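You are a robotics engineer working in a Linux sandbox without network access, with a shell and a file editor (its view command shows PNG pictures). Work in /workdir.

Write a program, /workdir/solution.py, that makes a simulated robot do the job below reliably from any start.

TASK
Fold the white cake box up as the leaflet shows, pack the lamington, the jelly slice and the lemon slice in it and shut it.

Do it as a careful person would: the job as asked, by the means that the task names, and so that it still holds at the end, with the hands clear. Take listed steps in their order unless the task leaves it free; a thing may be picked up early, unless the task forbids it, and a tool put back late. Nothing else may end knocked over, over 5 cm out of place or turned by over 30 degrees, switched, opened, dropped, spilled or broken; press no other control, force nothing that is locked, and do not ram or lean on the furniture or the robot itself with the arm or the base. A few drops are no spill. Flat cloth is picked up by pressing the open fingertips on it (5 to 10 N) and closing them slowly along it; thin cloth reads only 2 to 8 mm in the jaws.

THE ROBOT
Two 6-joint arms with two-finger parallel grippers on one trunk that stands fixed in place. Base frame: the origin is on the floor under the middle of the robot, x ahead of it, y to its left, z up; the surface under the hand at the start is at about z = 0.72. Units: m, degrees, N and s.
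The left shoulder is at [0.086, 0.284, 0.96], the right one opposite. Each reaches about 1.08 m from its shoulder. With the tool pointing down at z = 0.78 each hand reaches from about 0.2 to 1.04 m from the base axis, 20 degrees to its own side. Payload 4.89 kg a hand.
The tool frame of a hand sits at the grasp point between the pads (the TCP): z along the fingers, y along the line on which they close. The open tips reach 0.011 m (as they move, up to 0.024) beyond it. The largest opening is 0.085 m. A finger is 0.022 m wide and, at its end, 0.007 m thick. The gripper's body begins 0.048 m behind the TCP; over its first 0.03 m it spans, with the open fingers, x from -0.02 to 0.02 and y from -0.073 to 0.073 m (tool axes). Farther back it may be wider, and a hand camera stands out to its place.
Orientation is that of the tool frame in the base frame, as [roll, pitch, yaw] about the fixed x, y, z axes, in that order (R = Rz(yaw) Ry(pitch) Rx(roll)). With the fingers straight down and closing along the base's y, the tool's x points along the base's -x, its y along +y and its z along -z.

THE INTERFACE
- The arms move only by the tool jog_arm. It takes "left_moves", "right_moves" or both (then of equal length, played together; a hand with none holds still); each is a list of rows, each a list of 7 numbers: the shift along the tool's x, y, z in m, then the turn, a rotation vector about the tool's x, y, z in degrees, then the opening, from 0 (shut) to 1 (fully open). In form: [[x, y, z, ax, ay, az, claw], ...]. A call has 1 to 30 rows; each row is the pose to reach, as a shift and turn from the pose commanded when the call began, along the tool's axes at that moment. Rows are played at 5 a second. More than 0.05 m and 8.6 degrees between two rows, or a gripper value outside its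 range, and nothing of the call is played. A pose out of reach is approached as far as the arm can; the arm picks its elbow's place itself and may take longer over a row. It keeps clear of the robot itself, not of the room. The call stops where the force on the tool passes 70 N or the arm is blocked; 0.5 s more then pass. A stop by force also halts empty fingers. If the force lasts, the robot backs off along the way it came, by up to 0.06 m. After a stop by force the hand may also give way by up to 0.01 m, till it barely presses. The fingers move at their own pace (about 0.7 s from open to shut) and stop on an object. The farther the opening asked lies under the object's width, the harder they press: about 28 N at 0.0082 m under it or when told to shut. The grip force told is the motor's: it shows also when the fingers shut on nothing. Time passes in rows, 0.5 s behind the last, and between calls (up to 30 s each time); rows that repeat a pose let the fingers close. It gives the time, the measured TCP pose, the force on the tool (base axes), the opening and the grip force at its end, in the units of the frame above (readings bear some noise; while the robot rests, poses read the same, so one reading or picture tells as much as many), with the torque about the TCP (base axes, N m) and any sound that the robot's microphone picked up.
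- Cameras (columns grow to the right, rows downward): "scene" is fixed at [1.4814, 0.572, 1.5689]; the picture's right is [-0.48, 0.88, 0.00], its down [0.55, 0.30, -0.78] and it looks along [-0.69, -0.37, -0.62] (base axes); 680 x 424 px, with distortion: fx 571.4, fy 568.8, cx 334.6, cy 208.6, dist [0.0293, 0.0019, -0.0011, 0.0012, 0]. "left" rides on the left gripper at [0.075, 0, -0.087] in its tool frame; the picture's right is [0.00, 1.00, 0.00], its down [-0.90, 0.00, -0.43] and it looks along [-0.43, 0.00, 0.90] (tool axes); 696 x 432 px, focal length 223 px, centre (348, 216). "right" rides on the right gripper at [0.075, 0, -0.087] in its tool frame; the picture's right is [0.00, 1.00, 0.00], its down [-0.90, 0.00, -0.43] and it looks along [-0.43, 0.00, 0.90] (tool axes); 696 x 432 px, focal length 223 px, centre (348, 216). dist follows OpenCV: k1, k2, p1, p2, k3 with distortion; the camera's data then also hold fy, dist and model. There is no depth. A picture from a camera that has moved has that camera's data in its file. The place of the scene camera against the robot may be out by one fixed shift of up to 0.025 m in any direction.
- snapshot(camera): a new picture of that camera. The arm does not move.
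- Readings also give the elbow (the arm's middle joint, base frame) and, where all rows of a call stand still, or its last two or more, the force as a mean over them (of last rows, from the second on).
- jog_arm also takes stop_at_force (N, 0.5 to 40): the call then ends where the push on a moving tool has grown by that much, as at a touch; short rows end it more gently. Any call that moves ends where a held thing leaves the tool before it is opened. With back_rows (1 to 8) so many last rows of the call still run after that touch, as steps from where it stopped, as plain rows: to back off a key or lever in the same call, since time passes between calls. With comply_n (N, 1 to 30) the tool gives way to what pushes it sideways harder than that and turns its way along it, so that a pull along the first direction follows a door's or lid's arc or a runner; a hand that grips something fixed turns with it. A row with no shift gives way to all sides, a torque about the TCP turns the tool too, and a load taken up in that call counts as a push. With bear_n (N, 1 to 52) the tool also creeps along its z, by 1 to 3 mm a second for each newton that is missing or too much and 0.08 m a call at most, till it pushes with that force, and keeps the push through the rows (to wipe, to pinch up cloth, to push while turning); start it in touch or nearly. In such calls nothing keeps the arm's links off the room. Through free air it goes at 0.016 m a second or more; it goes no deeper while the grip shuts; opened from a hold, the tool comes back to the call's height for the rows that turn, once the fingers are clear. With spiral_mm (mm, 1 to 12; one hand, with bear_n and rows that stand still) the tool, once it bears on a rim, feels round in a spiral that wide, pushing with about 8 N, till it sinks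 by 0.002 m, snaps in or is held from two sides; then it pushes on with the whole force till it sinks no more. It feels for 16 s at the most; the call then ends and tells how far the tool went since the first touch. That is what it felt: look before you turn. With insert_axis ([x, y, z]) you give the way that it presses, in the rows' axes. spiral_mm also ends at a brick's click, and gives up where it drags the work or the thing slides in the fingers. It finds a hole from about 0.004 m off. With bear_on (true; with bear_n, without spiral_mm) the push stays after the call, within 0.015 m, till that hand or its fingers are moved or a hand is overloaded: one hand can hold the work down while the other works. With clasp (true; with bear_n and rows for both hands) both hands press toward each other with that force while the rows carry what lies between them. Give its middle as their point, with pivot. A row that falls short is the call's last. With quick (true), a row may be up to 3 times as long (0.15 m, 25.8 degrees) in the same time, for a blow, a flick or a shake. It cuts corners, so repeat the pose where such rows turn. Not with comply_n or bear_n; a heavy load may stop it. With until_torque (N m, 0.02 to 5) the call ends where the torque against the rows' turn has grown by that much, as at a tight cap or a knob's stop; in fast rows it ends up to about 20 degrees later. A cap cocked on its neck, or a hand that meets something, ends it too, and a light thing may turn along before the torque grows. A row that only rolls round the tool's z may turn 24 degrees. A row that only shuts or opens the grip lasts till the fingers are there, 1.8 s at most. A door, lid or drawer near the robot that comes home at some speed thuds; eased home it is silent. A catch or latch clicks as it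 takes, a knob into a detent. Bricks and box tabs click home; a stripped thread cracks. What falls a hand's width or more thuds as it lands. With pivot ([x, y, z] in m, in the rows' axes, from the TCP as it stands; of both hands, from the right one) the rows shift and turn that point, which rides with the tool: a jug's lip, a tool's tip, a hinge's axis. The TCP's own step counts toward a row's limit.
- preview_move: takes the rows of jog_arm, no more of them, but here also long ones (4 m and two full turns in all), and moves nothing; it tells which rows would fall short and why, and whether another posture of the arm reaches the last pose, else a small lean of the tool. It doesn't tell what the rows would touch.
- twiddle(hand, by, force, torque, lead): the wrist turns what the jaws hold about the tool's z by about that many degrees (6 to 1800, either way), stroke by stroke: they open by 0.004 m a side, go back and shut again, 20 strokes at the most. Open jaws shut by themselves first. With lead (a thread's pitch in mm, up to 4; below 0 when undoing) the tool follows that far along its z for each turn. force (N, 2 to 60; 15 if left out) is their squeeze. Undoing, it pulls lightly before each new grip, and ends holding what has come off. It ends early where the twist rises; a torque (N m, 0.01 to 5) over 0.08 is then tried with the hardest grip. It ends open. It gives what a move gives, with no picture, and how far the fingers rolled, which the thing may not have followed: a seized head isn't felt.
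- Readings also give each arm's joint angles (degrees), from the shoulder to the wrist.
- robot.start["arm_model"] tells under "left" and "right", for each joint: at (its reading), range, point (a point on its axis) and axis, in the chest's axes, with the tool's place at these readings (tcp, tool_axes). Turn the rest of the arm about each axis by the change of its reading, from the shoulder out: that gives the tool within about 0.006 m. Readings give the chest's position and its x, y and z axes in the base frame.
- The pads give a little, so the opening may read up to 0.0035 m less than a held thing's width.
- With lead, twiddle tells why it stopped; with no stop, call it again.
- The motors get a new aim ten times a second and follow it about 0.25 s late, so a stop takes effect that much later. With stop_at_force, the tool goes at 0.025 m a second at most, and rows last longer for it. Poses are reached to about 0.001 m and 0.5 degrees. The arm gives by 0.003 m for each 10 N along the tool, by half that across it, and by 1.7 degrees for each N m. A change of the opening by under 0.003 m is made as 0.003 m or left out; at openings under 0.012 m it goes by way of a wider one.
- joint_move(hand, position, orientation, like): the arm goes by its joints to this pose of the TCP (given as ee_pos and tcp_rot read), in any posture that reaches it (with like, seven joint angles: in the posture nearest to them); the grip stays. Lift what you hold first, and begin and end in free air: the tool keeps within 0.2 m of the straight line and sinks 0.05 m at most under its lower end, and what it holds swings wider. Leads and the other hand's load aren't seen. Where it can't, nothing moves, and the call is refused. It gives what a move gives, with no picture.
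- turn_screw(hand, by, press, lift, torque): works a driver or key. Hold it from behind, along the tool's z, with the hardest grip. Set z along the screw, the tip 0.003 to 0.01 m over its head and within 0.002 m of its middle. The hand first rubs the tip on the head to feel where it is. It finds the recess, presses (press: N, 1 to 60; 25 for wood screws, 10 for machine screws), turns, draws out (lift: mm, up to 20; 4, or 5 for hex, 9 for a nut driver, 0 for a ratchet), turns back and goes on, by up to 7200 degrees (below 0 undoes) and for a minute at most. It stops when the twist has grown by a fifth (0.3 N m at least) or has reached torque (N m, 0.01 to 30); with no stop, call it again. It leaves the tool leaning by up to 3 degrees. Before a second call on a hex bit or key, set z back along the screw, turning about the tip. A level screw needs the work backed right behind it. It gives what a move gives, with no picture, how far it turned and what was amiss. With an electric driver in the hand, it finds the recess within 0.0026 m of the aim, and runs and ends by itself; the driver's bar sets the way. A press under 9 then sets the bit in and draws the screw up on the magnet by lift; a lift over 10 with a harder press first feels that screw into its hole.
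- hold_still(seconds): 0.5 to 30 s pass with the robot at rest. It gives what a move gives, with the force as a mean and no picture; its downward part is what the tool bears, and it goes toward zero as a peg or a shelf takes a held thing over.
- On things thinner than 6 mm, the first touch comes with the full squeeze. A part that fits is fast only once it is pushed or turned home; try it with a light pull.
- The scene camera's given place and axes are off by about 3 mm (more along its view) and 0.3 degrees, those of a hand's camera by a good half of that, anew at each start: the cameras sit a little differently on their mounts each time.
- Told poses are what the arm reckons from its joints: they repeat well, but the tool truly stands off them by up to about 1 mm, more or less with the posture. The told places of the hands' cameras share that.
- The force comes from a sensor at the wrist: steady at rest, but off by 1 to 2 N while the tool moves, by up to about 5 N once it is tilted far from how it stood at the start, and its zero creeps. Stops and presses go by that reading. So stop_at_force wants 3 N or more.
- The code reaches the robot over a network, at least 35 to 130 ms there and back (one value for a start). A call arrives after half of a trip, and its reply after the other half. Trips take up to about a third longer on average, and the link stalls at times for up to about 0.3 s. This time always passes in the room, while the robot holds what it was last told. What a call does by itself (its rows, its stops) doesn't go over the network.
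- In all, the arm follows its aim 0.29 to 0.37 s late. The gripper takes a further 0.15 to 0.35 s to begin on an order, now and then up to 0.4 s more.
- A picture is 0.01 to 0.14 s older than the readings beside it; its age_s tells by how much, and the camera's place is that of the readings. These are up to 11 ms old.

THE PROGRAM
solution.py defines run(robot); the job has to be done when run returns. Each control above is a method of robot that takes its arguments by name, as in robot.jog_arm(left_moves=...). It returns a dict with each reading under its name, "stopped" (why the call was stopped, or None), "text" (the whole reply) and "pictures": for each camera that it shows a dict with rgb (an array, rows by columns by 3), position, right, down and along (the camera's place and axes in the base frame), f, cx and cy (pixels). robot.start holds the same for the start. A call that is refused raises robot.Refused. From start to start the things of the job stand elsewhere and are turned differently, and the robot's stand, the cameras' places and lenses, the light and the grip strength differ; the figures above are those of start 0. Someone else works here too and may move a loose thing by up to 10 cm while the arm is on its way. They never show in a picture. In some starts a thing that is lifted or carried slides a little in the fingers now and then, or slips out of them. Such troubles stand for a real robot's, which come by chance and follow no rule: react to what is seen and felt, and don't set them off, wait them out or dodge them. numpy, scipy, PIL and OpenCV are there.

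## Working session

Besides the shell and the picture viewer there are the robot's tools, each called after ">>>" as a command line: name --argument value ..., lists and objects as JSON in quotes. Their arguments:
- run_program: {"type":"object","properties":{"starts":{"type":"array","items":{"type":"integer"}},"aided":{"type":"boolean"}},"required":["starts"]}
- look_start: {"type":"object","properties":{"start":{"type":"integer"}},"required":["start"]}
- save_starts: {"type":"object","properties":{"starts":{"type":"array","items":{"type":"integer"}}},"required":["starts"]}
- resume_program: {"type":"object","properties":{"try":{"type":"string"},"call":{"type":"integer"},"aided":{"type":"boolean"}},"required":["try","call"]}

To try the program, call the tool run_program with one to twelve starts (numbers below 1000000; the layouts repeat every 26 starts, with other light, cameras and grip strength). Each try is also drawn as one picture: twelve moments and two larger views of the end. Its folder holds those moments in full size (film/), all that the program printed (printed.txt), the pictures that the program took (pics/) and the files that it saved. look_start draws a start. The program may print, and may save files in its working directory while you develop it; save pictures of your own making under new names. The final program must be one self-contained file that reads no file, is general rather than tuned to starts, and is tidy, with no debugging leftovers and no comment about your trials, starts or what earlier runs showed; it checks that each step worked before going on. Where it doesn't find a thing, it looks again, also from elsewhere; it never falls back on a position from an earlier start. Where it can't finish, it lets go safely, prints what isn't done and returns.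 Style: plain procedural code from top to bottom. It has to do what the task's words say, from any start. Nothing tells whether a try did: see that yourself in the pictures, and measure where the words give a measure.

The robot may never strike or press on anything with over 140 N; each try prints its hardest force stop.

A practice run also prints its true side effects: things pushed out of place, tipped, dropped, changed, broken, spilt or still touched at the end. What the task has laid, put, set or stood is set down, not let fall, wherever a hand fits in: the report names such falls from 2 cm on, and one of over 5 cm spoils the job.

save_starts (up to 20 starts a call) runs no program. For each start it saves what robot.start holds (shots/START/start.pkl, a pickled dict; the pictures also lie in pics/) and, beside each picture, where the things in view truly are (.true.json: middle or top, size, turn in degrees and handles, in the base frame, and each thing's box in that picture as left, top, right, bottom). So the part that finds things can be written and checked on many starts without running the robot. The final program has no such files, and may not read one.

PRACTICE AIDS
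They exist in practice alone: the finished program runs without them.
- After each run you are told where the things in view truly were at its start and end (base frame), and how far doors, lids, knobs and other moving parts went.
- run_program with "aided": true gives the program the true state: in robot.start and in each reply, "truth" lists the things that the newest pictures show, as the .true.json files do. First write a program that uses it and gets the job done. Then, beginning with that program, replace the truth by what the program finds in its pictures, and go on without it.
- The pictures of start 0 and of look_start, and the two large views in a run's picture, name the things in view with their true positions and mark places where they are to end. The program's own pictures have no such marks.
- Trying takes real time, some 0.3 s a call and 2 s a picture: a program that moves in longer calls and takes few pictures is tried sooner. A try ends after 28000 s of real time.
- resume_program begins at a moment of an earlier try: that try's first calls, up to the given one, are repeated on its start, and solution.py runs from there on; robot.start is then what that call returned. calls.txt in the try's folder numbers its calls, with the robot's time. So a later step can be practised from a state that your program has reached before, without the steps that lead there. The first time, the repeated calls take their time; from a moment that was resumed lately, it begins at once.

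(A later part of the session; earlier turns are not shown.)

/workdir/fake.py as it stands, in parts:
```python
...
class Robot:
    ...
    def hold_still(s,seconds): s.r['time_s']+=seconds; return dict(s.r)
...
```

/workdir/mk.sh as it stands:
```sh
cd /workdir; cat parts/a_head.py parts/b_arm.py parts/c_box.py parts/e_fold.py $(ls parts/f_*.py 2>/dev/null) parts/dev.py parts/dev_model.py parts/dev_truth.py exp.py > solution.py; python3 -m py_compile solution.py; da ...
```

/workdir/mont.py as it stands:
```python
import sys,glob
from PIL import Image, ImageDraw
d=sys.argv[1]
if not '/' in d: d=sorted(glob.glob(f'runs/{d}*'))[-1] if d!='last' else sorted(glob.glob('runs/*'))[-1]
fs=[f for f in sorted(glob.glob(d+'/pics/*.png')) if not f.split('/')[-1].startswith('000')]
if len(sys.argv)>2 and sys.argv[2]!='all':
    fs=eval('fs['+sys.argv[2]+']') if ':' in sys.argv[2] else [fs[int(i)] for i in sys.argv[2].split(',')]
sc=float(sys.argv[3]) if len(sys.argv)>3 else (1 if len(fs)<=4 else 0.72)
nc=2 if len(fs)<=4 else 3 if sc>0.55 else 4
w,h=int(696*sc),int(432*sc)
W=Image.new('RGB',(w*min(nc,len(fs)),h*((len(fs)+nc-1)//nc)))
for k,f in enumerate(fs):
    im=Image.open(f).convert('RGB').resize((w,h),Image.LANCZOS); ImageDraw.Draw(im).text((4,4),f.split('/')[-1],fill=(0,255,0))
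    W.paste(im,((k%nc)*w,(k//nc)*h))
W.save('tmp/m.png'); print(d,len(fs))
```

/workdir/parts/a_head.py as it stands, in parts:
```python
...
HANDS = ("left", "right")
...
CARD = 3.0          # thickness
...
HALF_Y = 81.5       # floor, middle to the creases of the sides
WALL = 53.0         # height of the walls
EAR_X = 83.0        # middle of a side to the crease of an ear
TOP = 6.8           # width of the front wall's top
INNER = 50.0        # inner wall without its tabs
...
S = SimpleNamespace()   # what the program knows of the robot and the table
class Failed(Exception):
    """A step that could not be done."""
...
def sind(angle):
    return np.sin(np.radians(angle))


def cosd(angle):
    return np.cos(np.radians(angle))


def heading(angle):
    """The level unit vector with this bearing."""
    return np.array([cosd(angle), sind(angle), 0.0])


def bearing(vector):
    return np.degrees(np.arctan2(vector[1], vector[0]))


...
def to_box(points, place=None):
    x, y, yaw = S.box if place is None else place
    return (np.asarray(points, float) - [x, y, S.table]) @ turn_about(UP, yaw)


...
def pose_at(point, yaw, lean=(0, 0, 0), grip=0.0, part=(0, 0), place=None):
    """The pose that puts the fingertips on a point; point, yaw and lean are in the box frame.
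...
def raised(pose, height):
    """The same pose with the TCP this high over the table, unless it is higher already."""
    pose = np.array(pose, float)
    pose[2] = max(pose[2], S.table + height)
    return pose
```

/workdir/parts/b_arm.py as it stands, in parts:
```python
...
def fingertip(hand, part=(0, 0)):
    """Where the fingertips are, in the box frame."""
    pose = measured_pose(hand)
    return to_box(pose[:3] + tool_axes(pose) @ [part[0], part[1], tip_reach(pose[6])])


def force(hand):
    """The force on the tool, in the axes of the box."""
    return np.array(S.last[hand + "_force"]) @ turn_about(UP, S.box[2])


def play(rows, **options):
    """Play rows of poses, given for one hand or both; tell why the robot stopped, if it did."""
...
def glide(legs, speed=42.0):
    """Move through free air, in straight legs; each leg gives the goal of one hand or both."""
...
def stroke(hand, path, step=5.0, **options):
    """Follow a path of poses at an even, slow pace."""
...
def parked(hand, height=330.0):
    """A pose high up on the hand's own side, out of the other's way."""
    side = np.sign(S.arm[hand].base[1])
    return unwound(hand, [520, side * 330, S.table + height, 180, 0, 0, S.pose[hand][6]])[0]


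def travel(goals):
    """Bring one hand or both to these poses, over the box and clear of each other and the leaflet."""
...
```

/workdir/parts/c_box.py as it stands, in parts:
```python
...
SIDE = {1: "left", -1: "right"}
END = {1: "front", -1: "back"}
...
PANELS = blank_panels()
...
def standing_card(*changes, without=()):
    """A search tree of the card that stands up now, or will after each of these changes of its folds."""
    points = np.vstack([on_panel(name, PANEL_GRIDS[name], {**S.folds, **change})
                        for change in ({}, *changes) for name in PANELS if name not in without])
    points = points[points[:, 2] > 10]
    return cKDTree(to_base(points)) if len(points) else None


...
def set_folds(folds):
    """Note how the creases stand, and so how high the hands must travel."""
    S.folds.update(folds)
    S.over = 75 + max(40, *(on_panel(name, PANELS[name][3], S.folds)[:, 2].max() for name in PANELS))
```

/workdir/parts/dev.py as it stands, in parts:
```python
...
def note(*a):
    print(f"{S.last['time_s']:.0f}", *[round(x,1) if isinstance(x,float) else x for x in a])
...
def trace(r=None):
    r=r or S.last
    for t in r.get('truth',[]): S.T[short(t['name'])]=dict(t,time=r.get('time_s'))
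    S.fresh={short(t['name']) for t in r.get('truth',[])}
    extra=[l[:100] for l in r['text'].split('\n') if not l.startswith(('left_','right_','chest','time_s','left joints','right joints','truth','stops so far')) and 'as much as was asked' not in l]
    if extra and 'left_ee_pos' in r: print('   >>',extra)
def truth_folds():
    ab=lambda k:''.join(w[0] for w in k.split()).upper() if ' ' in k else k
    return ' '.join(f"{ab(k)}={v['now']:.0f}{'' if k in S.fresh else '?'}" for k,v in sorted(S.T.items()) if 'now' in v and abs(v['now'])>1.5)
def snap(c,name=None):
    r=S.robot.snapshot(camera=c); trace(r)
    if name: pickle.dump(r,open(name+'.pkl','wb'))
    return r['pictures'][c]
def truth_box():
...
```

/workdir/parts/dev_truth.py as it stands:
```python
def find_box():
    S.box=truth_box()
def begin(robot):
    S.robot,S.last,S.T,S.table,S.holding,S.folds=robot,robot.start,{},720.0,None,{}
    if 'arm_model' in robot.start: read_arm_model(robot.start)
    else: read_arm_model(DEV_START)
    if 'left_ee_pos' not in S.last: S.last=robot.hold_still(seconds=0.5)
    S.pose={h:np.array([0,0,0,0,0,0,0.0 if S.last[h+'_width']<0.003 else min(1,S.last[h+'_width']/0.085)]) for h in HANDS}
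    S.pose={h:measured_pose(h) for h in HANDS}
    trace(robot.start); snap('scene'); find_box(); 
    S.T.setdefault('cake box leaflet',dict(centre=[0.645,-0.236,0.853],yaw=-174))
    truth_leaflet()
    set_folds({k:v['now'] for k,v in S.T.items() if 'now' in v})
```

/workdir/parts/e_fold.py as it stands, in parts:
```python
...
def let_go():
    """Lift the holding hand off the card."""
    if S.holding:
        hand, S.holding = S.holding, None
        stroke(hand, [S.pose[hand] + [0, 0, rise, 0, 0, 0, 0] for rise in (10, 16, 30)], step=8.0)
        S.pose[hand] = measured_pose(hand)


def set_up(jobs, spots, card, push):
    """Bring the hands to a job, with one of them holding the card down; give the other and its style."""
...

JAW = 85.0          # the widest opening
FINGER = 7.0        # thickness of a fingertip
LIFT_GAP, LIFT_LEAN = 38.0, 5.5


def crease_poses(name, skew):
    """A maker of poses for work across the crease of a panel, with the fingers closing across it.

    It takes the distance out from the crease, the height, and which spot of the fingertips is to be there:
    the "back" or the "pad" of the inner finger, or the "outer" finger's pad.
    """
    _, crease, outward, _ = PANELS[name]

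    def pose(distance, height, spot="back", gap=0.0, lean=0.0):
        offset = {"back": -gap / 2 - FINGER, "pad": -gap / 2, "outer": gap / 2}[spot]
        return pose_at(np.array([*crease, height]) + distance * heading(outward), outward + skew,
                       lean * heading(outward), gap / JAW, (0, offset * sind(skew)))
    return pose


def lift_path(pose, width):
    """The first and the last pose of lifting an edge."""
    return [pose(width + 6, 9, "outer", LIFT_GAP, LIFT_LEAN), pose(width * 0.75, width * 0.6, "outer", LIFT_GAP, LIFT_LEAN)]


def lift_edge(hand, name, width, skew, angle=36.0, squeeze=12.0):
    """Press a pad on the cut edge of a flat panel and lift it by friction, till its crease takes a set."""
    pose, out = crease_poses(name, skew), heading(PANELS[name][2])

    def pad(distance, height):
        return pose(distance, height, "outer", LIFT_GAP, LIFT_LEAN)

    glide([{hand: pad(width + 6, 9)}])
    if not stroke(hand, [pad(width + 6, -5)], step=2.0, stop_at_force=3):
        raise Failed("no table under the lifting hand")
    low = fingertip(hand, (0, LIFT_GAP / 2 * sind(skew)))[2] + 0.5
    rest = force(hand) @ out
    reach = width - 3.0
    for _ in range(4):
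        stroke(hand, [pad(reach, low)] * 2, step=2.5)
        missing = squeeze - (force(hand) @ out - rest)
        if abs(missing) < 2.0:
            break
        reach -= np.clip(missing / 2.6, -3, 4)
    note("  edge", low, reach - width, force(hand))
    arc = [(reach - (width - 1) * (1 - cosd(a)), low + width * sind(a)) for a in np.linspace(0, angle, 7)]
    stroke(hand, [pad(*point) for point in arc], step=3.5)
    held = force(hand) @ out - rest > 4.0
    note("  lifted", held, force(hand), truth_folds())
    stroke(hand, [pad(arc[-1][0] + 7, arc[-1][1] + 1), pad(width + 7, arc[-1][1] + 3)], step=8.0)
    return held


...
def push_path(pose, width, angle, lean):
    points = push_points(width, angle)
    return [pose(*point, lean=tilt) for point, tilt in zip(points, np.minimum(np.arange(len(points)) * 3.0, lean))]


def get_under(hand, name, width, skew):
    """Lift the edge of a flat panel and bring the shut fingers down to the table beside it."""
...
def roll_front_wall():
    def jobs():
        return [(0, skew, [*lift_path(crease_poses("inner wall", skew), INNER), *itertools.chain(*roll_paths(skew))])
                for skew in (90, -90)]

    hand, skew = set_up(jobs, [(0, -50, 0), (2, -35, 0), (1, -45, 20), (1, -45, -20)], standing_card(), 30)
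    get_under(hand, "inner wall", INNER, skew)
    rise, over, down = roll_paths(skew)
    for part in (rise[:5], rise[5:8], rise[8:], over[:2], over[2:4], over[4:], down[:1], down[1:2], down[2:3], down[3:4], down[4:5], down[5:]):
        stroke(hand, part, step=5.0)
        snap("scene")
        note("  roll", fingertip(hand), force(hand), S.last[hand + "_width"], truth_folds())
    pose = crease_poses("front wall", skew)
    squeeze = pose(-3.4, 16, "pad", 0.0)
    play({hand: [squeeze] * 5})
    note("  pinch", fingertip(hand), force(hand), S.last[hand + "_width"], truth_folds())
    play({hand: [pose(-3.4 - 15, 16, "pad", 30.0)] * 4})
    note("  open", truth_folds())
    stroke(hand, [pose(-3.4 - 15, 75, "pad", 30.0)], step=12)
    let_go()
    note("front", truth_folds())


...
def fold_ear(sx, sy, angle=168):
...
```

>>> run_program --starts '[0]' --aided true

```text
start 0: the program ran to its end; ended at 232 s after 94 calls; force stops 0; side effects: none; picture: runs/015_start0/film.png
truly, at the start (base frame, m): white cake box middle [0.63, 0.129, 0.721], turned 111.0 degrees; lamington middle [0.946, 0.124, 0.743], turned 146.0 degrees; white cake box inside top [0.628, 0.129, 0.723], turned 111.0 degrees; jelly slice middle [0.9, 0.065, 0.742], turned 139.0 degrees; lemon slice middle [0.854, 0.006, 0.742], turned 144.0 degrees; cake box leaflet middle [0.645, -0.236, 0.853], turned -174.0 degrees; white cake box right front ear middle [0.697, 0.27, 0.721], turned to -0.0 degrees (shut 90.0, open 0.0); white cake box right side middle [0.592, 0.231, 0.721], turned to -0.0 degrees (shut 90.0, open 0.0); white cake box left back ear middle [0.563, -0.011, 0.721], turned to 0.0 degrees (shut 90.0, open 0.0); white cake box left lid wing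 middle [0.454, -0.041, 0.721], turned to 0.0 degrees (shut 90.0, open 0.0); white cake box right back ear middle [0.487, 0.191, 0.721], turned to 0.0 degrees (shut 90.0, open 0.0); white cake box left side middle [0.668, 0.028, 0.721], turned to -0.0 degrees (shut 90.0, open 0.0); white cake box lid middle [0.423, 0.051, 0.721], turned to 0.0 degrees (shut 90.0, open 0.0); white cake box front wall middle [0.736, 0.169, 0.721], turned to -0.0 degrees (shut 90.0, open 0.0); white cake box back wall middle [0.524, 0.089, 0.721], turned to -0.0 degrees (shut 90.0, open 0.0); white cake box wall top middle [0.764, 0.18, 0.721], turned to -0.0 degrees (shut 90.0, open 0.0)
truly, at the end (base frame, m): white cake box middle [0.612, 0.135, 0.722], turned 111.0 degrees; lamington middle [0.946, 0.124, 0.743], turned 146.0 degrees; white cake box inside top [0.611, 0.135, 0.723], turned 111.0 degrees; jelly slice middle [0.9, 0.065, 0.742], turned 139.0 degrees; lemon slice middle [0.854, 0.006, 0.742], turned 144.0 degrees; cake box leaflet middle [0.645, -0.236, 0.853], turned -174.0 degrees; white cake box right side middle [0.58, 0.218, 0.747], turned to 74.9 degrees (shut 90.0, open 0.0); white cake box right back ear middle [0.51, 0.16, 0.755], turned to 83.8 degrees (shut 90.0, open 0.0); white cake box right front ear middle [0.67, 0.222, 0.755], turned to 87.0 degrees (shut 90.0, open 0.0); white cake box back wall middle [0.507, 0.094, 0.722], turned to 0.0 degrees (shut 90.0, open 0.0); white cake box right lid wing middle [0.368, 0.145, 0.722], turned to 0.0 degrees (shut 90.0, open 0.0); white cake box left back ear middle [0.556, 0.043, 0.758], turned to 84.1 degrees (shut 90.0, open 0.0); white cake box front wall middle [0.718, 0.176, 0.722], turned to 0.0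 degrees (shut 90.0, open 0.0); white cake box left front ear middle [0.713, 0.104, 0.758], turned to 91.0 degrees (shut 90.0, open 0.0); white cake box wall top middle [0.746, 0.187, 0.722], turned to 0.8 degrees (shut 90.0, open 0.0); white cake box left side middle [0.646, 0.049, 0.746], turned to 66.3 degrees (shut 90.0, open 0.0)
truly, parts that move: white cake box right front ear turns from 90 (shut) to 0 (open) degrees: -0 at the start, -35.5 to 170.6 on the way, 87 at the end; white cake box right side turns from 90 (shut) to 0 (open) degrees: -0 at the start, -0 to 149.9 on the way, 74.9 at the end; white cake box left back ear turns from 90 (shut) to 0 (open) degrees: 0 at the start, -30.9 to 164.4 on the way, 84.1 at the end; white cake box left lid wing turns from 90 (shut) to 0 (open) degrees: 0 at the start, 0 to 0 on the way, 0 at the end; white cake box right back ear turns from 90 (shut) to 0 (open) degrees: 0 at the start, -35.5 to 163.6 on the way, 83.8 at the end; white cake box left side turns from 90 (shut) to 0 (open) degrees: -0 at the start, -0 to 148.7 on the way, 66.3 at the end; white cake box lid turns from 90 (shut) to 0 (open) degrees: 0 at the start, 0 to 0 on the way, -0 at the end; white cake box front wall turns from 90 (shut) to 0 (open) degrees: -0 at the start, -0.6 to -0 on the way, 0 at the end
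0 choice 24 left (90, 20) hold [  0. -45.  27.] 270.0 [0. 0.]
16   edge 1.9 -5.1 [ 0.  10.5 -0.3]
19   lifted True [0.2 8.5 0.2] LS=36
30 125 [-0.1  2.7  3.6] LS=118
33  off [ 0.7  0.1 -0.7] LS=59
36 125 [1.1 2.9 1.6] LS=118
44 125 held [1.  2.4 1.6] LS=119
47  off [ 0.  -0.8 -0.3] LS=70
50 150 [-1.7  6.9 10. ] LBE=-9 LFE=-9 LS=140
52  off [-0.5 -0.5 -0.3] LS=75
56 168 [-6.1 12.1 26.1] LBE=-36 LFE=-36 LS=150
59  off [ 0.2  0.  -0.6] LBE=-28 LFE=-28 LS=82
62 choice 18 right (-90, 10) hold [-0. 50. 29.] 90.0 [-4. 11.]
80   edge 2.1 -6.3 [  0.5 -10.8  -0.3]
83   lifted False [0.3 0.2 0.1] LBE=-28 LFE=-28 LS=82 RS=7
92   edge 2.5 -7.1 [ -0.7 -11.9   1.4]
96   lifted True [ 1.1 -6.1 -0.1] LBE=-28 LFE=-28 LS=82 RS=42
107   pushed [ -7.8 -11.4  23.2] LBE=-28 LFE=-28 LS=82 RBE=-31 RFE=-31 RS=149
113 right side LBE=-28 LFE=-28 LS=82 RBE=-21 RFE=-21 RS=78
113 choice 24 left (0, array([0., 0., 0.])) hold [-45. -40.  27.] 225.0 [0. 0.]
130   ear mid [0.6 0.4 0.7] LBE=-28 LFE=72 LS=91 RBE=-21 RFE=-21 RS=78
133   ear [ 0.1 -0.5 -0.3] LBE=-28 LFE=171 LS=80 RBE=-21 RFE=-21 RS=78
138 left front ear LBE=-27 LFE=87 LS=80 RBE=-21 RFE=-21 RS=78
138 choice 23 right (45, array([0., 6., 0.])) hold [-45.  45.  29.] 90.0 [-4. 11.]
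161   ear mid [ 4.5 -3.3  2.5] LBE=-27 LFE=87 LS=82 RBE=-21 RFE=38 RS=94
164   ear [1.8 2.3 1.1] LBE=-27 LFE=87 LS=82 RBE=-8 RFE=172 RS=61
170 right front ear LBE=-27 LFE=87 LS=82 RBE=-8 RFE=91 RS=63
170 choice 23 left (90, array([ 0., -6.,  0.])) hold [ -0. -40.  29.] 270.0 [  4. -11.]
192   ear mid [-1.3  0.5  0.5] LBE=80 LFE=87 LS=92 RBE=-8 RFE=91 RS=63
195   ear [-1.5 -0.6  0.1] LBE=164 LFE=87 LS=75 RBE=-8 RFE=91 RS=63
200 left back ear LBE=84 LFE=87 LS=75 RBE=-8 RFE=91 RS=63
200 choice 24 right (180, array([0., 0., 0.])) hold [30. 30. 27.] 45.0 [0. 0.]
219   ear mid [-0.9 -0.6  0. ] LBE=84 LFE=87 LS=75 RBE=73 RFE=91 RS=90
222   ear [-0.9  0.8  0.1] LBE=84 LFE=87 LS=75 RBE=164 RFE=91 RS=66
227 right back ear LBE=84 LFE=87 LS=75 RBE=84 RFE=91 RS=66
232 LBE=84 LFE=87 LS=75 RBE=84 RFE=91 RS=66
```

```bash
cd /workdir
python3 - <<'E'
s=open('/workdir/parts/e_fold.py').read()
s=s.replace('angle=36.0, squeeze=12.0','angle=36.0, squeeze=17.0').replace('[2] + 0.5\n','[2] + 0.2\n').replace('reach = width - 3.0','reach = width - 5.0').replace('step=3.5)','step=5.0)')
open('/workdir/parts/e_fold.py','w').write(s)
s=open('/workdir/parts/dev.py').read()
s=s.replace("""    return ' '.join(f"{ab(k)}""","""    b=truth_box(); d=to_box([b[0],b[1],0])
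    return f"box({d[0]:.1f},{d[1]:.1f},{b[2]-S.box[2]:.1f}){'' if 'box' in S.fresh else '?'} "+' '.join(f"{ab(k)}""")
open('/workdir/parts/dev.py','w').write(s)
E
cat > exp.py <<'E'
def run(robot):
    begin(robot)
    for name,sy,holds in (('left side',1,(30,30)),('right side',-1,(4,12,30))):
        width=WALL
        def jobs():
            return [(0.1 * abs(lean - 10), (skew, lean), [*lift_path(pose, width), *push_path(pose, width, 135, lean)])
                    for skew in (90, -90) for pose in [crease_poses(name, skew)] for lean in (0, 10, 20)]
        hand, (skew, lean) = set_up(jobs, [(0,0,-sy*45),(2,0,-sy*30)], standing_card({name: 90}, {name: 135}), 38)
        get_under(hand, name, width, skew)
        pose = crease_poses(name, skew)
        path=push_path(pose,width,133,lean); stroke(hand,path[:8])
        for t in holds:
            stroke(hand,path[8:],step=8); note('pushed',force(hand),truth_folds())
            S.last=robot.hold_still(seconds=t); trace(); note('held',t,force(hand),truth_folds())
            stroke(hand,[*path[:6:-1],pose(30,42,lean=lean)],step=12); note(' off',force(hand),truth_folds())
        stroke(hand,[pose(30,80,lean=lean)],step=12); let_go()
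        set_folds({k:v['now'] for k,v in S.T.items() if 'now' in v})
    snap('scene')
    set_folds({k:v['now'] for k,v in S.T.items() if 'now' in v})
    for sx,sy in ((1,1),(1,-1),(-1,1),(-1,-1)):
        fold_ear(sx,sy)
        snap('scene')
    travel({h:parked(h) for h in HANDS}); snap('scene'); note(truth_folds())
E
sh mk.sh && python3 fake.py 0 2>&1| grep -i 'choice\|start\|Err'
```

```text
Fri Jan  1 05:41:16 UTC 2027
0 choice 24 left (90, 20) hold [  0. -45.  27.] 225.0 [0. 0.]
124 choice 22 right (-90, 0) hold [-0. 50. 29.] 90.0 [-4. 11.]
    t=time.time(); r=Robot(n); m.run(r); print('start',n,'calls',r.calls,'sim',r.r['time_s'],'cpu',time.time()-t)
ValueError: cannot convert float NaN to integer
```

>>> run_program --starts '[0]' --aided true

```text
start 0: the program crashed; ended at 289 s after 85 calls; force stops 1, the hardest at 70 N; side effects: cake box is still touched; picture: runs/016_start0/film.png
truly, at the start (base frame, m): white cake box middle [0.63, 0.129, 0.721], turned 111.0 degrees; lamington middle [0.946, 0.124, 0.743], turned 146.0 degrees; white cake box inside top [0.628, 0.129, 0.723], turned 111.0 degrees; jelly slice middle [0.9, 0.065, 0.742], turned 139.0 degrees; lemon slice middle [0.854, 0.006, 0.742], turned 144.0 degrees; cake box leaflet middle [0.645, -0.236, 0.853], turned -174.0 degrees; white cake box right front ear middle [0.697, 0.27, 0.721], turned to -0.0 degrees (shut 90.0, open 0.0); white cake box right side middle [0.592, 0.231, 0.721], turned to -0.0 degrees (shut 90.0, open 0.0); white cake box left back ear middle [0.563, -0.011, 0.721], turned to 0.0 degrees (shut 90.0, open 0.0); white cake box left lid wing middle [0.454, -0.041, 0.721], turned to 0.0 degrees (shut 90.0, open 0.0); white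 cake box right back ear middle [0.487, 0.191, 0.721], turned to 0.0 degrees (shut 90.0, open 0.0); white cake box left side middle [0.668, 0.028, 0.721], turned to -0.0 degrees (shut 90.0, open 0.0); white cake box lid middle [0.423, 0.051, 0.721], turned to 0.0 degrees (shut 90.0, open 0.0); white cake box front wall middle [0.736, 0.169, 0.721], turned to -0.0 degrees (shut 90.0, open 0.0); white cake box back wall middle [0.524, 0.089, 0.721], turned to -0.0 degrees (shut 90.0, open 0.0); white cake box wall top middle [0.764, 0.18, 0.721], turned to -0.0 degrees (shut 90.0, open 0.0)
truly, at the end (base frame, m): white cake box middle [0.604, 0.151, 0.721], turned 119.0 degrees; lamington middle [0.946, 0.124, 0.743], turned 146.0 degrees; white cake box inside top [0.602, 0.15, 0.723], turned 119.0 degrees; jelly slice middle [0.9, 0.065, 0.742], turned 139.0 degrees; lemon slice middle [0.854, 0.006, 0.742], turned 144.0 degrees; white cake box left side middle [0.647, 0.073, 0.747], turned to 74.2 degrees (shut 90.0, open 0.0); white cake box right back ear middle [0.46, 0.178, 0.745], turned to -1.4 degrees (shut 90.0, open 0.0); white cake box left front ear middle [0.743, 0.131, 0.748], turned to 8.4 degrees (shut 90.0, open 0.0); white cake box right side middle [0.559, 0.232, 0.746], turned to 64.3 degrees (shut 90.0, open 0.0); white cake box left back ear middle [0.549, 0.018, 0.747], turned to -1.2 degrees (shut 90.0, open 0.0); white cake box front wall middle [0.703, 0.206, 0.722], turned to 0.0 degrees (shut 90.0, open 0.0); white cake box back wall middle [0.505, 0.096, 0.722], turned to 0.0 degrees (shut 90.0, open 0.0); white cake box right lid wing middle [0.36, 0.127, 0.722], turned to 0.1 degrees (shut 90.0, open 0.0); white cake box wall top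 middle [0.729, 0.22, 0.722], turned to 0.5 degrees (shut 90.0, open 0.0); white cake box right front ear middle [0.647, 0.251, 0.758], turned to 84.5 degrees (shut 90.0, open 0.0); white cake box lid middle [0.41, 0.044, 0.722], turned to -0.0 degrees (shut 90.0, open 0.0)
truly, parts that move: white cake box right front ear turns from 90 (shut) to 0 (open) degrees: -0 at the start, -0 to 165.5 on the way, 84.5 at the end; white cake box right side turns from 90 (shut) to 0 (open) degrees: -0 at the start, -0 to 129.9 on the way, 64.3 at the end; white cake box left back ear turns from 90 (shut) to 0 (open) degrees: 0 at the start, -1.2 to 0 on the way, -1.2 at the end; white cake box left lid wing turns from 90 (shut) to 0 (open) degrees: 0 at the start, 0 to 0 on the way, 0 at the end; white cake box right back ear turns from 90 (shut) to 0 (open) degrees: 0 at the start, -1.4 to 0 on the way, -1.4 at the end; white cake box left side turns from 90 (shut) to 0 (open) degrees: -0 at the start, -0 to 131 on the way, 74.2 at the end; white cake box lid turns from 90 (shut) to 0 (open) degrees: 0 at the start, 0 to 0 on the way, -0 at the end; white cake box front wall turns from 90 (shut) to 0 (open) degrees: -0 at the start, -4.8 to -0 on the way, 0 at the end
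.7  0. ] box(2.2,-0.4,-0.1) LS=76
64 pushed [-0.4  2.2  1.7] box(2.2,-0.4,-0.1) LS=130
94 held 30 [1.  2.3 1.6] box(2.9,-0.2,-0.1) LS=130
97  off [ 0.1 -0.8 -0.8] box(2.9,-0.2,-0.1) LS=77
100 choice 22 right (-90, 0) hold [-0. 50. 29.] 90.0 [-4. 11.]
121   edge 1.6 -21.0 [-0.2 -2.   4.4]
124   lifted False [ 0.1 -0.3  0.2] box(0.7,-0.3,0.1) LS=77
135   edge 1.7 -9.9 [ -0.2 -17.    0.8]
139   lifted True [ -1.2 -12.7   4.5] box(1.1,0.2,-0.2) LS=77 RS=39
148 pushed [-1.5 -3.8  1.9] box(1.5,0.5,-0.1) LS=77 RS=130
153 held 4 [-0.6 -3.1  1.5] box(1.7,0.4,-0.1) LS=77 RS=130
155  off [-0.2  1.   0.7] box(1.8,0.4,0.0) LS=77 RS=75
158 pushed [-0.4 -3.   1. ] box(1.8,0.4,0.0) LS=77 RS=130
170 held 12 [ 1.4 -2.8  1.1] box(2.0,0.3,0.1) LS=77 RS=131
173  off [-0.3  0.3  0.2] box(2.0,0.3,0.1) LS=77 RS=78
175 pushed [ 0.6 -2.5  1.8] box(2.0,0.3,0.1) LS=77 RS=131
205 held 30 [ 1.4 -1.9  1.9] box(2.2,0.2,0.0) LS=77 RS=131
208  off [0.2 0.2 0.3] box(2.4,0.2,-0.1) LS=77 RS=78
211 choice 24 left (0, array([0., 0., 0.])) hold [-45. -40.  27.] 225.0 [0. 0.]
228   ear mid [0.4 0.6 0. ] box(0.4,-0.1,0.1) LFE=86 LS=88 RS=78
231   ear [-0.1 -0.8  0. ] box(0.4,0.0,0.1) LFE=166 LS=67 RS=78
236 left front ear box(0.4,0.0,0.1) LFE=85 LS=67 RS=78
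236 choice 23 right (45, array([0., 6., 0.])) hold [-45.  45.  29.] 90.0 [-4. 11.]
264   ear mid [ 7.8 -6.8  1.2] box(-15.6,20.2,5.2) FW=-5 LFE=85 LS=67 RFE=18 RS=109 WT=3
267   ear [ 0.3 -0.2 -0.2] box(-22.4,27.7,6.5) LFE=84 LS=67 RFE=8 RS=93
271 right front ear box(-20.1,29.4,8.3) LFE=84 LS=67 RFE=8 RS=78
271 choice 23 left (90, array([ 0., -6.,  0.])) hold [ -0. -40.  29.] 270.0 [  4. -11.]
   >> ['stopped in row 6 (left hand): the force on the tool passed its limit at 70 N (the readings are from ']
Traceback (most recent call last):
  File "solution.py", line 758, in run
    fold_ear(sx,sy)
    ~~~~~~~~^^^^^^^
  File "solution.py", line 677, in fold_ear
    glide([{hand: path[0]}])
    ~~~~~^^^^^^^^^^^^^^^^^^^
  File "solution.py", line 297, in glide
    raise Failed("a hand was stopped on its way: " + S.last["stopped"])
<run_path>.Failed: a hand was stopped on its way: stopped in row 6 (left hand): the force on the tool passed its limit at 70 N (the readings are from after the stop); the commanded pose is now the measured one
```

```bash
cd /workdir && head -24 runs/016_start0/printed.txt; python3 mont.py last; ls runs/016_start0/film
```

```text
0 choice 24 left (90, 20) hold [  0. -45.  27.] 225.0 [0. 0.]
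16   edge 1.5 -7.7 [-0.8 15.9  0.5]
19   lifted True [-0.2 11.3  2.6] box(0.9,-0.4,0.0) LS=38
29 pushed [-0.8  3.5  1.4] box(1.7,-0.6,-0.1) LS=128
59 held 30 [1.1 2.8 0.8] box(2.2,-0.4,-0.1) LS=128
62  off [-0.1 -0.7  0. ] box(2.2,-0.4,-0.1) LS=76
64 pushed [-0.4  2.2  1.7] box(2.2,-0.4,-0.1) LS=130
94 held 30 [1.  2.3 1.6] box(2.9,-0.2,-0.1) LS=130
97  off [ 0.1 -0.8 -0.8] box(2.9,-0.2,-0.1) LS=77
100 choice 22 right (-90, 0) hold [-0. 50. 29.] 90.0 [-4. 11.]
121   edge 1.6 -21.0 [-0.2 -2.   4.4]
124   lifted False [ 0.1 -0.3  0.2] box(0.7,-0.3,0.1) LS=77
135   edge 1.7 -9.9 [ -0.2 -17.    0.8]
139   lifted True [ -1.2 -12.7   4.5] box(1.1,0.2,-0.2) LS=77 RS=39
148 pushed [-1.5 -3.8  1.9] box(1.5,0.5,-0.1) LS=77 RS=130
153 held 4 [-0.6 -3.1  1.5] box(1.7,0.4,-0.1) LS=77 RS=130
155  off [-0.2  1.   0.7] box(1.8,0.4,0.0) LS=77 RS=75
158 pushed [-0.4 -3.   1. ] box(1.8,0.4,0.0) LS=77 RS=130
170 held 12 [ 1.4 -2.8  1.1] box(2.0,0.3,0.1) LS=77 RS=131
173  off [-0.3  0.3  0.2] box(2.0,0.3,0.1) LS=77 RS=78
175 pushed [ 0.6 -2.5  1.8] box(2.0,0.3,0.1) LS=77 RS=131
205 held 30 [ 1.4 -1.9  1.9] box(2.2,0.2,0.0) LS=77 RS=131
208  off [0.2 0.2 0.3] box(2.4,0.2,-0.1) LS=77 RS=78
211 choice 24 left (0, array([0., 0., 0.])) hold [-45. -40.  27.] 225.0 [0. 0.]
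runs/016_start0 4
00_0s.png
01_5s.png
02_27s.png
03_95s.png
04_107s.png
05_127s.png
06_143s.png
07_205s.png
08_222s.png
09_236s.png
10_272s.png
11_289s.png
```

View /workdir/runs/016_start0/film.png

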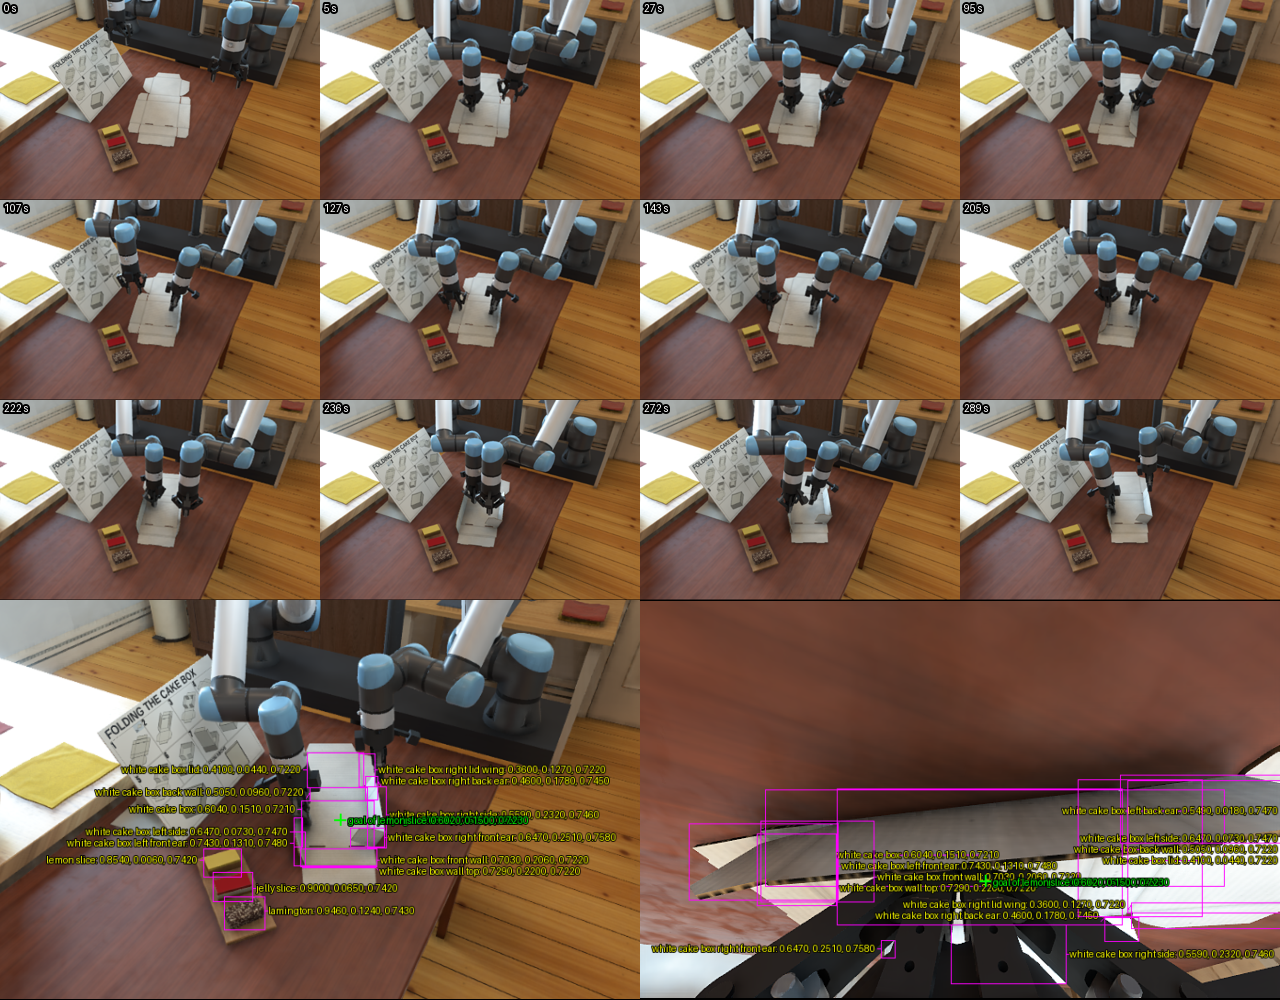

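```bash
cd /workdir
python3 - <<'E'
s=open('/workdir/parts/e_fold.py').read()
a=s.index('JAW = 85.0')
new='''JAW = 85.0          # the widest opening
FINGER = 7.0        # thickness of a fingertip
LIFT_GAP, LIFT_LEAN = 66.0, 3.5


def crease_poses(name, skew):
    """A maker of poses for work across the crease of a panel, with the fingers closing across it.

    It takes the distance out from the crease, the height, and which spot of the fingertips is to be there:
    the "back" or the "pad" of the inner finger, or the "outer" finger's pad.
    """
    _, crease, outward, _ = PANELS[name]

    def pose(distance, height, spot="back", gap=0.0, lean=0.0):
        offset = {"back": -gap / 2 - FINGER, "pad": -gap / 2, "outer": gap / 2}[spot]
        return pose_at(np.array([*crease, height]) + distance * heading(outward), outward + skew,
                       lean * heading(outward), gap / JAW, (0, offset * sind(skew)))
    return pose


def lift_path(pose, width):
    """The first and the last pose of lifting an edge."""
    return [pose(width + 6, 9, "outer", LIFT_GAP, LIFT_LEAN), pose(width * 0.75, width * 0.6, "outer", LIFT_GAP, LIFT_LEAN)]


def lift_edge(hand, name, width, skew, angle=36.0, squeeze=15.0):
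    """Press a pad on the edge of a flat panel and lift it by friction; tell whether it is still held."""
    pose, out = crease_poses(name, skew), heading(PANELS[name][2])

    def pad(distance, height):
        return pose(distance, height, "outer", LIFT_GAP, LIFT_LEAN)

    glide([{hand: pad(width + 6, 9)}])
    if not stroke(hand, [pad(width + 6, -5)], step=2.0, stop_at_force=3):
        raise Failed("no table under the lifting hand")
    low = fingertip(hand, (0, LIFT_GAP / 2 * sind(skew)))[2] - 0.4
    rest = force(hand) @ out
    reach = width - 4.0
    for _ in range(3):
        stroke(hand, [pad(reach, low)] * 2, step=2.5)
        missing = squeeze - (force(hand) @ out - rest)
        note("  edge", low, reach - width, fingertip(hand, (0, LIFT_GAP / 2 * sind(skew))), force(hand))
        if abs(missing) < 2.5:
            break
        reach -= np.clip(missing / 2.6, -3, 4)
    arc = [(reach - (width - 1) * (1 - cosd(a)), low + width * sind(a)) for a in np.linspace(0, angle, 7)]
    stroke(hand, [pad(*point) for point in arc], step=5.0)
    held = force(hand) @ out - rest > 3.0
    note("  lifted", held, force(hand), truth_folds())
    return held


def push_points(width, angle, top=0.0):
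    """The way of a fingertip that takes a panel under its lifted edge and pushes it over to this angle.

    top is the width of a strip before the panel's crease that takes half of the bend.
    """
    def crease(a):
        return np.array([top * (cosd(a / 2) - 1), CARD / 2 + top * sind(a / 2)])

    rise = [crease(a) + [width * cosd(a) + 1.5 * sind(a) - np.interp(a, [10, 35, 60], [2.0, 2.5, 1.0]),
                         width * sind(a) - np.interp(a, [10, 30], [8.6, 13])] for a in (10, 20, 30, 40, 50, 60, 75)]
    radius = width - 11
    over = [crease(a) + [radius * cosd(a) + 1.5 * sind(a), radius * sind(a) - 1.5 * cosd(a)]
            for a in np.linspace(90, angle, int((angle - 90) / 12) + 2)]
    return [(width + 7, 1.5), *rise, *over]


def push_path(pose, width, angle, lean, top=0.0):
    points = push_points(width, angle, top)
    return [pose(*point, lean=tilt) for point, tilt in zip(points, np.minimum(np.arange(len(points)) * 3.0, lean))]


def dwell(seconds):
    S.last = S.robot.hold_still(seconds=seconds)
    trace()


def bend_over(hand, name, width, angle, skew, lean, top=0.0):
    """Lift the edge of a flat panel, get under it, push it over and keep it there till the crease has set."""
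    pose = crease_poses(name, skew)
    for _ in range(3):
        held = lift_edge(hand, name, width, skew)
        glide([{hand: pose(width + 4, width * 0.65, "outer", LIFT_GAP, LIFT_LEAN)}], speed=20.0)
        if held:
            break
    glide([{hand: pose(width + 9, width * 0.65)}, {hand: pose(width + 8, 5)}], speed=14.0)
    path = push_path(pose, width, angle, lean, top)
    stroke(hand, path[:8])
    note("  mid", force(hand), truth_folds())
    stroke(hand, path[8:])
    dwell(5)
    note("  pushed", force(hand), truth_folds())
    stroke(hand, [*path[:7:-1], pose(width * 0.5 + 8, width - 8, lean=lean), pose(width * 0.5 + 8, width + 25, lean=lean)], step=12.0)


def fold_flat_panel(name, width, angle, spots):
    """Raise a panel that lies on the table and bend it past upright, so that it stays standing."""
    def jobs():
        return [(0.1 * abs(lean - 10), (skew, lean), [*lift_path(pose, width), *push_path(pose, width, angle, lean)])
                for skew in (90, -90) for pose in [crease_poses(name, skew)] for lean in (0, 10, 20)]

    hand, (skew, lean) = set_up(jobs, spots, standing_card({name: 90}, {name: angle}), 35)
    bend_over(hand, name, width, angle, skew, lean)
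    let_go()
    set_folds({name: 0.63 * (angle - 12)})
    note(name, truth_folds())


def roll_paths(skew):
    """The way of the fingers that raise the front wall, turn the inner wall over and pinch it home."""
    pose = crease_poses("front wall", skew)
    rise = [pose(distance, height, "outer", 72, lean) for distance, height, lean in
            ((36, 33, 5), (28, 34, 8), (19, 36, 12), (11, 38, 18), (5, 39, 24), (2.5, 39, 32))]
    over = [pose(2.5, 39, "outer", 48, 32)]
    down = [pose(2, height, "outer", gap, lean) for height, gap, lean in
            ((38, 46, 20), (36, 45, 8), (31, 43, 0), (25, 36, 0), (20, 27, 0), (17, 18, 0), (16, 13, 0))]
    return rise, over, down


def roll_front_wall():
    def jobs():
        return [(0, skew, [*lift_path(pose, INNER), *push_path(pose, INNER, 165, 0, TOP), *itertools.chain(*roll_paths(skew))])
                for skew in (90, -90) for pose in [crease_poses("inner wall", skew)]]

    hand, skew = set_up(jobs, [(0, -50, 0), (2, -35, 0), (1, -45, 20), (1, -45, -20)], standing_card(), 35)
    bend_over(hand, "inner wall", INNER, 165, skew, 0, TOP)
    snap("scene")
    note("creased", truth_folds())
    find_box()
    pose = crease_poses("front wall", skew)
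    glide([{hand: pose(WALL + 12, 80, "outer", LIFT_GAP, LIFT_LEAN)}])
    lift_edge(hand, "front wall", WALL + 5, skew, squeeze=13.0)
    rise, over, down = roll_paths(skew)
    for part in (rise[:2], rise[2:4], rise[4:], over, *[[p] for p in down]):
        stroke(hand, part + part[-1:], step=5.0)
        snap("scene")
        note("  roll", fingertip(hand), force(hand), S.last[hand + "_width"] * 1000, truth_folds())
    squeeze = pose(-3.4, 16, "pad", 0.0)
    play({hand: [squeeze] * 5})
    note("  pinch", fingertip(hand), force(hand), S.last[hand + "_width"] * 1000, truth_folds())
    play({hand: [pose(-3.4 - 15, 16, "pad", 30.0)] * 4})
    note("  open", truth_folds())
    stroke(hand, [pose(-3.4 - 15, 75, "pad", 30.0)], step=12)
    let_go()
    note("front", truth_folds())


def ear_path(sx, sy, angle, yaw):
    """The fingertip's way round the crease of an ear, from outside till the ear lies at this angle."""
    stand = S.folds[f"{SIDE[sy]} side"]
    centre = np.array([sx * EAR_X, sy * (HALF_Y + 12 / np.tan(np.radians(stand))), 13.0])
    path = []
    for a in np.linspace(-22, angle, 15):
        along, ahead = np.array([sx * cosd(a), -sy * sind(a), 0]), np.array([-sx * sind(a), -sy * cosd(a), 0])
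        skew = bearing(ahead) - yaw
        tip = centre + 42 * along - (CARD / 2 + 11 * abs(cosd(skew)) + FINGER * abs(sind(skew))) * ahead
        path.append(pose_at(tip, yaw, np.interp(a, [30, 110], [12, 0]) * heading(sy * 90)))
    return path


def fold_ear(sx, sy, angle=155):
    name = f"{SIDE[sy]} {END[sx]} ear"

    def jobs():
        return [(0 if yaw % 90 == 0 else 2, yaw, ear_path(sx, sy, angle, yaw)) for yaw in range(0, 360, 45)]

    spots = [(0, -sx * 30, -sy * 30), (0, -sx * 40, 0), (0, 0, -sy * 35), (0, -sx * 45, -sy * 40)]
    hand, yaw = set_up(jobs, spots, standing_card({name: 90}), 25)
    path = ear_path(sx, sy, angle, yaw)
    glide([{hand: path[0]}])
    stroke(hand, path[:5], step=7.0)
    note("  ear early", force(hand), truth_folds())
    stroke(hand, path[5:], step=7.0)
    dwell(3)
    note("  ear", force(hand), truth_folds())
    stroke(hand, [*path[-2:-8:-1], raised(path[-8], 110)], step=10.0)
    let_go()
    set_folds({name: 88})
    note(name, truth_folds())


def stand_side(sy):
    """Push a side upright once more."""
    name = f"{SIDE[sy]} side"

    def path(skew):
        pose = crease_poses(name, skew)
        return [pose(32, 38, lean=10), pose(1, 38, lean=10)]

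    hand, skew = set_up(lambda: [(0, skew, path(skew)) for skew in (90, -90)], [(0, 0, -sy * 35), (2, 0, -sy * 20)], standing_card(), 20)
    glide([{hand: path(skew)[0]}])
    stroke(hand, path(skew))
    dwell(3)
    note("  stood", force(hand), truth_folds())
    stroke(hand, [path(skew)[0], raised(path(skew)[0], 110)], step=10)
    let_go()
    note(name, truth_folds())
'''
open('/workdir/parts/e_fold.py','w').write(s[:a]+new)
E
cat > exp.py <<'E'
def run(robot):
    begin(robot)
    for sy in (1,-1):
        fold_flat_panel(f"{SIDE[sy]} side", WALL, 135, [(0,0,-sy*45),(2,0,-sy*30)])
    for sy in (-1,1):
        for sx in (1,-1):
            fold_ear(sx,sy)
        snap('scene')
        stand_side(sy)
    travel({h:parked(h) for h in HANDS}); snap('scene'); note(truth_folds())
    print("MARK")
    roll_front_wall()
    travel({h:parked(h) for h in HANDS}); snap('scene'); note(truth_folds())
E
sh mk.sh && python3 fake.py 0 2>&1| grep -i 'choice\|start\|Err\|Fail'
```

```text
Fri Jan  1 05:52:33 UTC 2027
0 choice 24 left (90, 20) hold [  0. -45.  27.] 270.0 [0. 0.]
62 choice 22 right (-90, 0) hold [-0. 50. 29.] 90.0 [-4. 11.]
126 choice 23 right 90 hold [-34.  34.  29.] 135.0 [-11.   5.]
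    t=time.time(); r=Robot(n); m.run(r); print('start',n,'calls',r.calls,'sim',r.r['time_s'],'cpu',time.time()-t)
    raise Failed("the hands have no room at the box")
sol.Failed: the hands have no room at the box
```

```bash
cd /workdir && python3 - <<'E'
s=open('/workdir/parts/e_fold.py').read()
s=s.replace('def ear_path(sx, sy, angle, yaw):','def ear_path(sx, sy, angle, yaw, lean):').replace('[30, 110], [12, 0]','[30, 110], [lean, 0]')
s=s.replace('''        return [(0 if yaw % 90 == 0 else 2, yaw, ear_path(sx, sy, angle, yaw)) for yaw in range(0, 360, 45)]''','''        return [(cost + yaw % 90 / 30, (yaw, lean), ear_path(sx, sy, angle, yaw, lean))
                for yaw in range(0, 360, 45) for cost, lean in ((0, 12), (3, 4))]''')
s=s.replace('hand, yaw = set_up(jobs, spots, standing_card({name: 90}), 25)\n    path = ear_path(sx, sy, angle, yaw)','hand, style = set_up(jobs, spots, standing_card({name: 90}), 25)\n    path = ear_path(sx, sy, angle, *style)')
s=s.replace("(0, -sx * 45, -sy * 40)]","(0, -sx * 45, -sy * 40), (0, sx * 20, -sy * 45), (0, -sx * 50, sy * 30)]")
open('/workdir/parts/e_fold.py','w').write(s)
E
sh mk.sh && python3 fake.py 0 2>&1| grep -i 'choice\|start\|Err\|Fail'
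```

```text
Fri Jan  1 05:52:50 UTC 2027
0 choice 24 left (90, 20) hold [  0. -45.  27.] 270.0 [0. 0.]
62 choice 22 right (-90, 0) hold [-0. 50. 29.] 90.0 [-4. 11.]
126 choice 23 right (90, 12) hold [-34.  34.  29.] 135.0 [-11.   5.]
152 choice 22 right (90, 4) hold [45. 40. 27.] 45.0 [0. 0.]
182 choice 25 right -90 hold [ 0. 35. 27.] 45.0 [0. 0.]
202 choice 23 left (0, 12) hold [-35. -30.  29.] 180.0 [-11.  -4.]
227 choice 23 left (90, 12) hold [  0. -40.  29.] 270.0 [  4. -11.]
254 choice 25 left 90 hold [ -0. -35.  27.] 225.0 [0. 0.]
278 choice 20 left 90 hold [-56.  -6.  30.] 225.0 [ -9. -20.]
start 0 calls 166 sim 375.80000000000035 cpu 8.535630702972412
```

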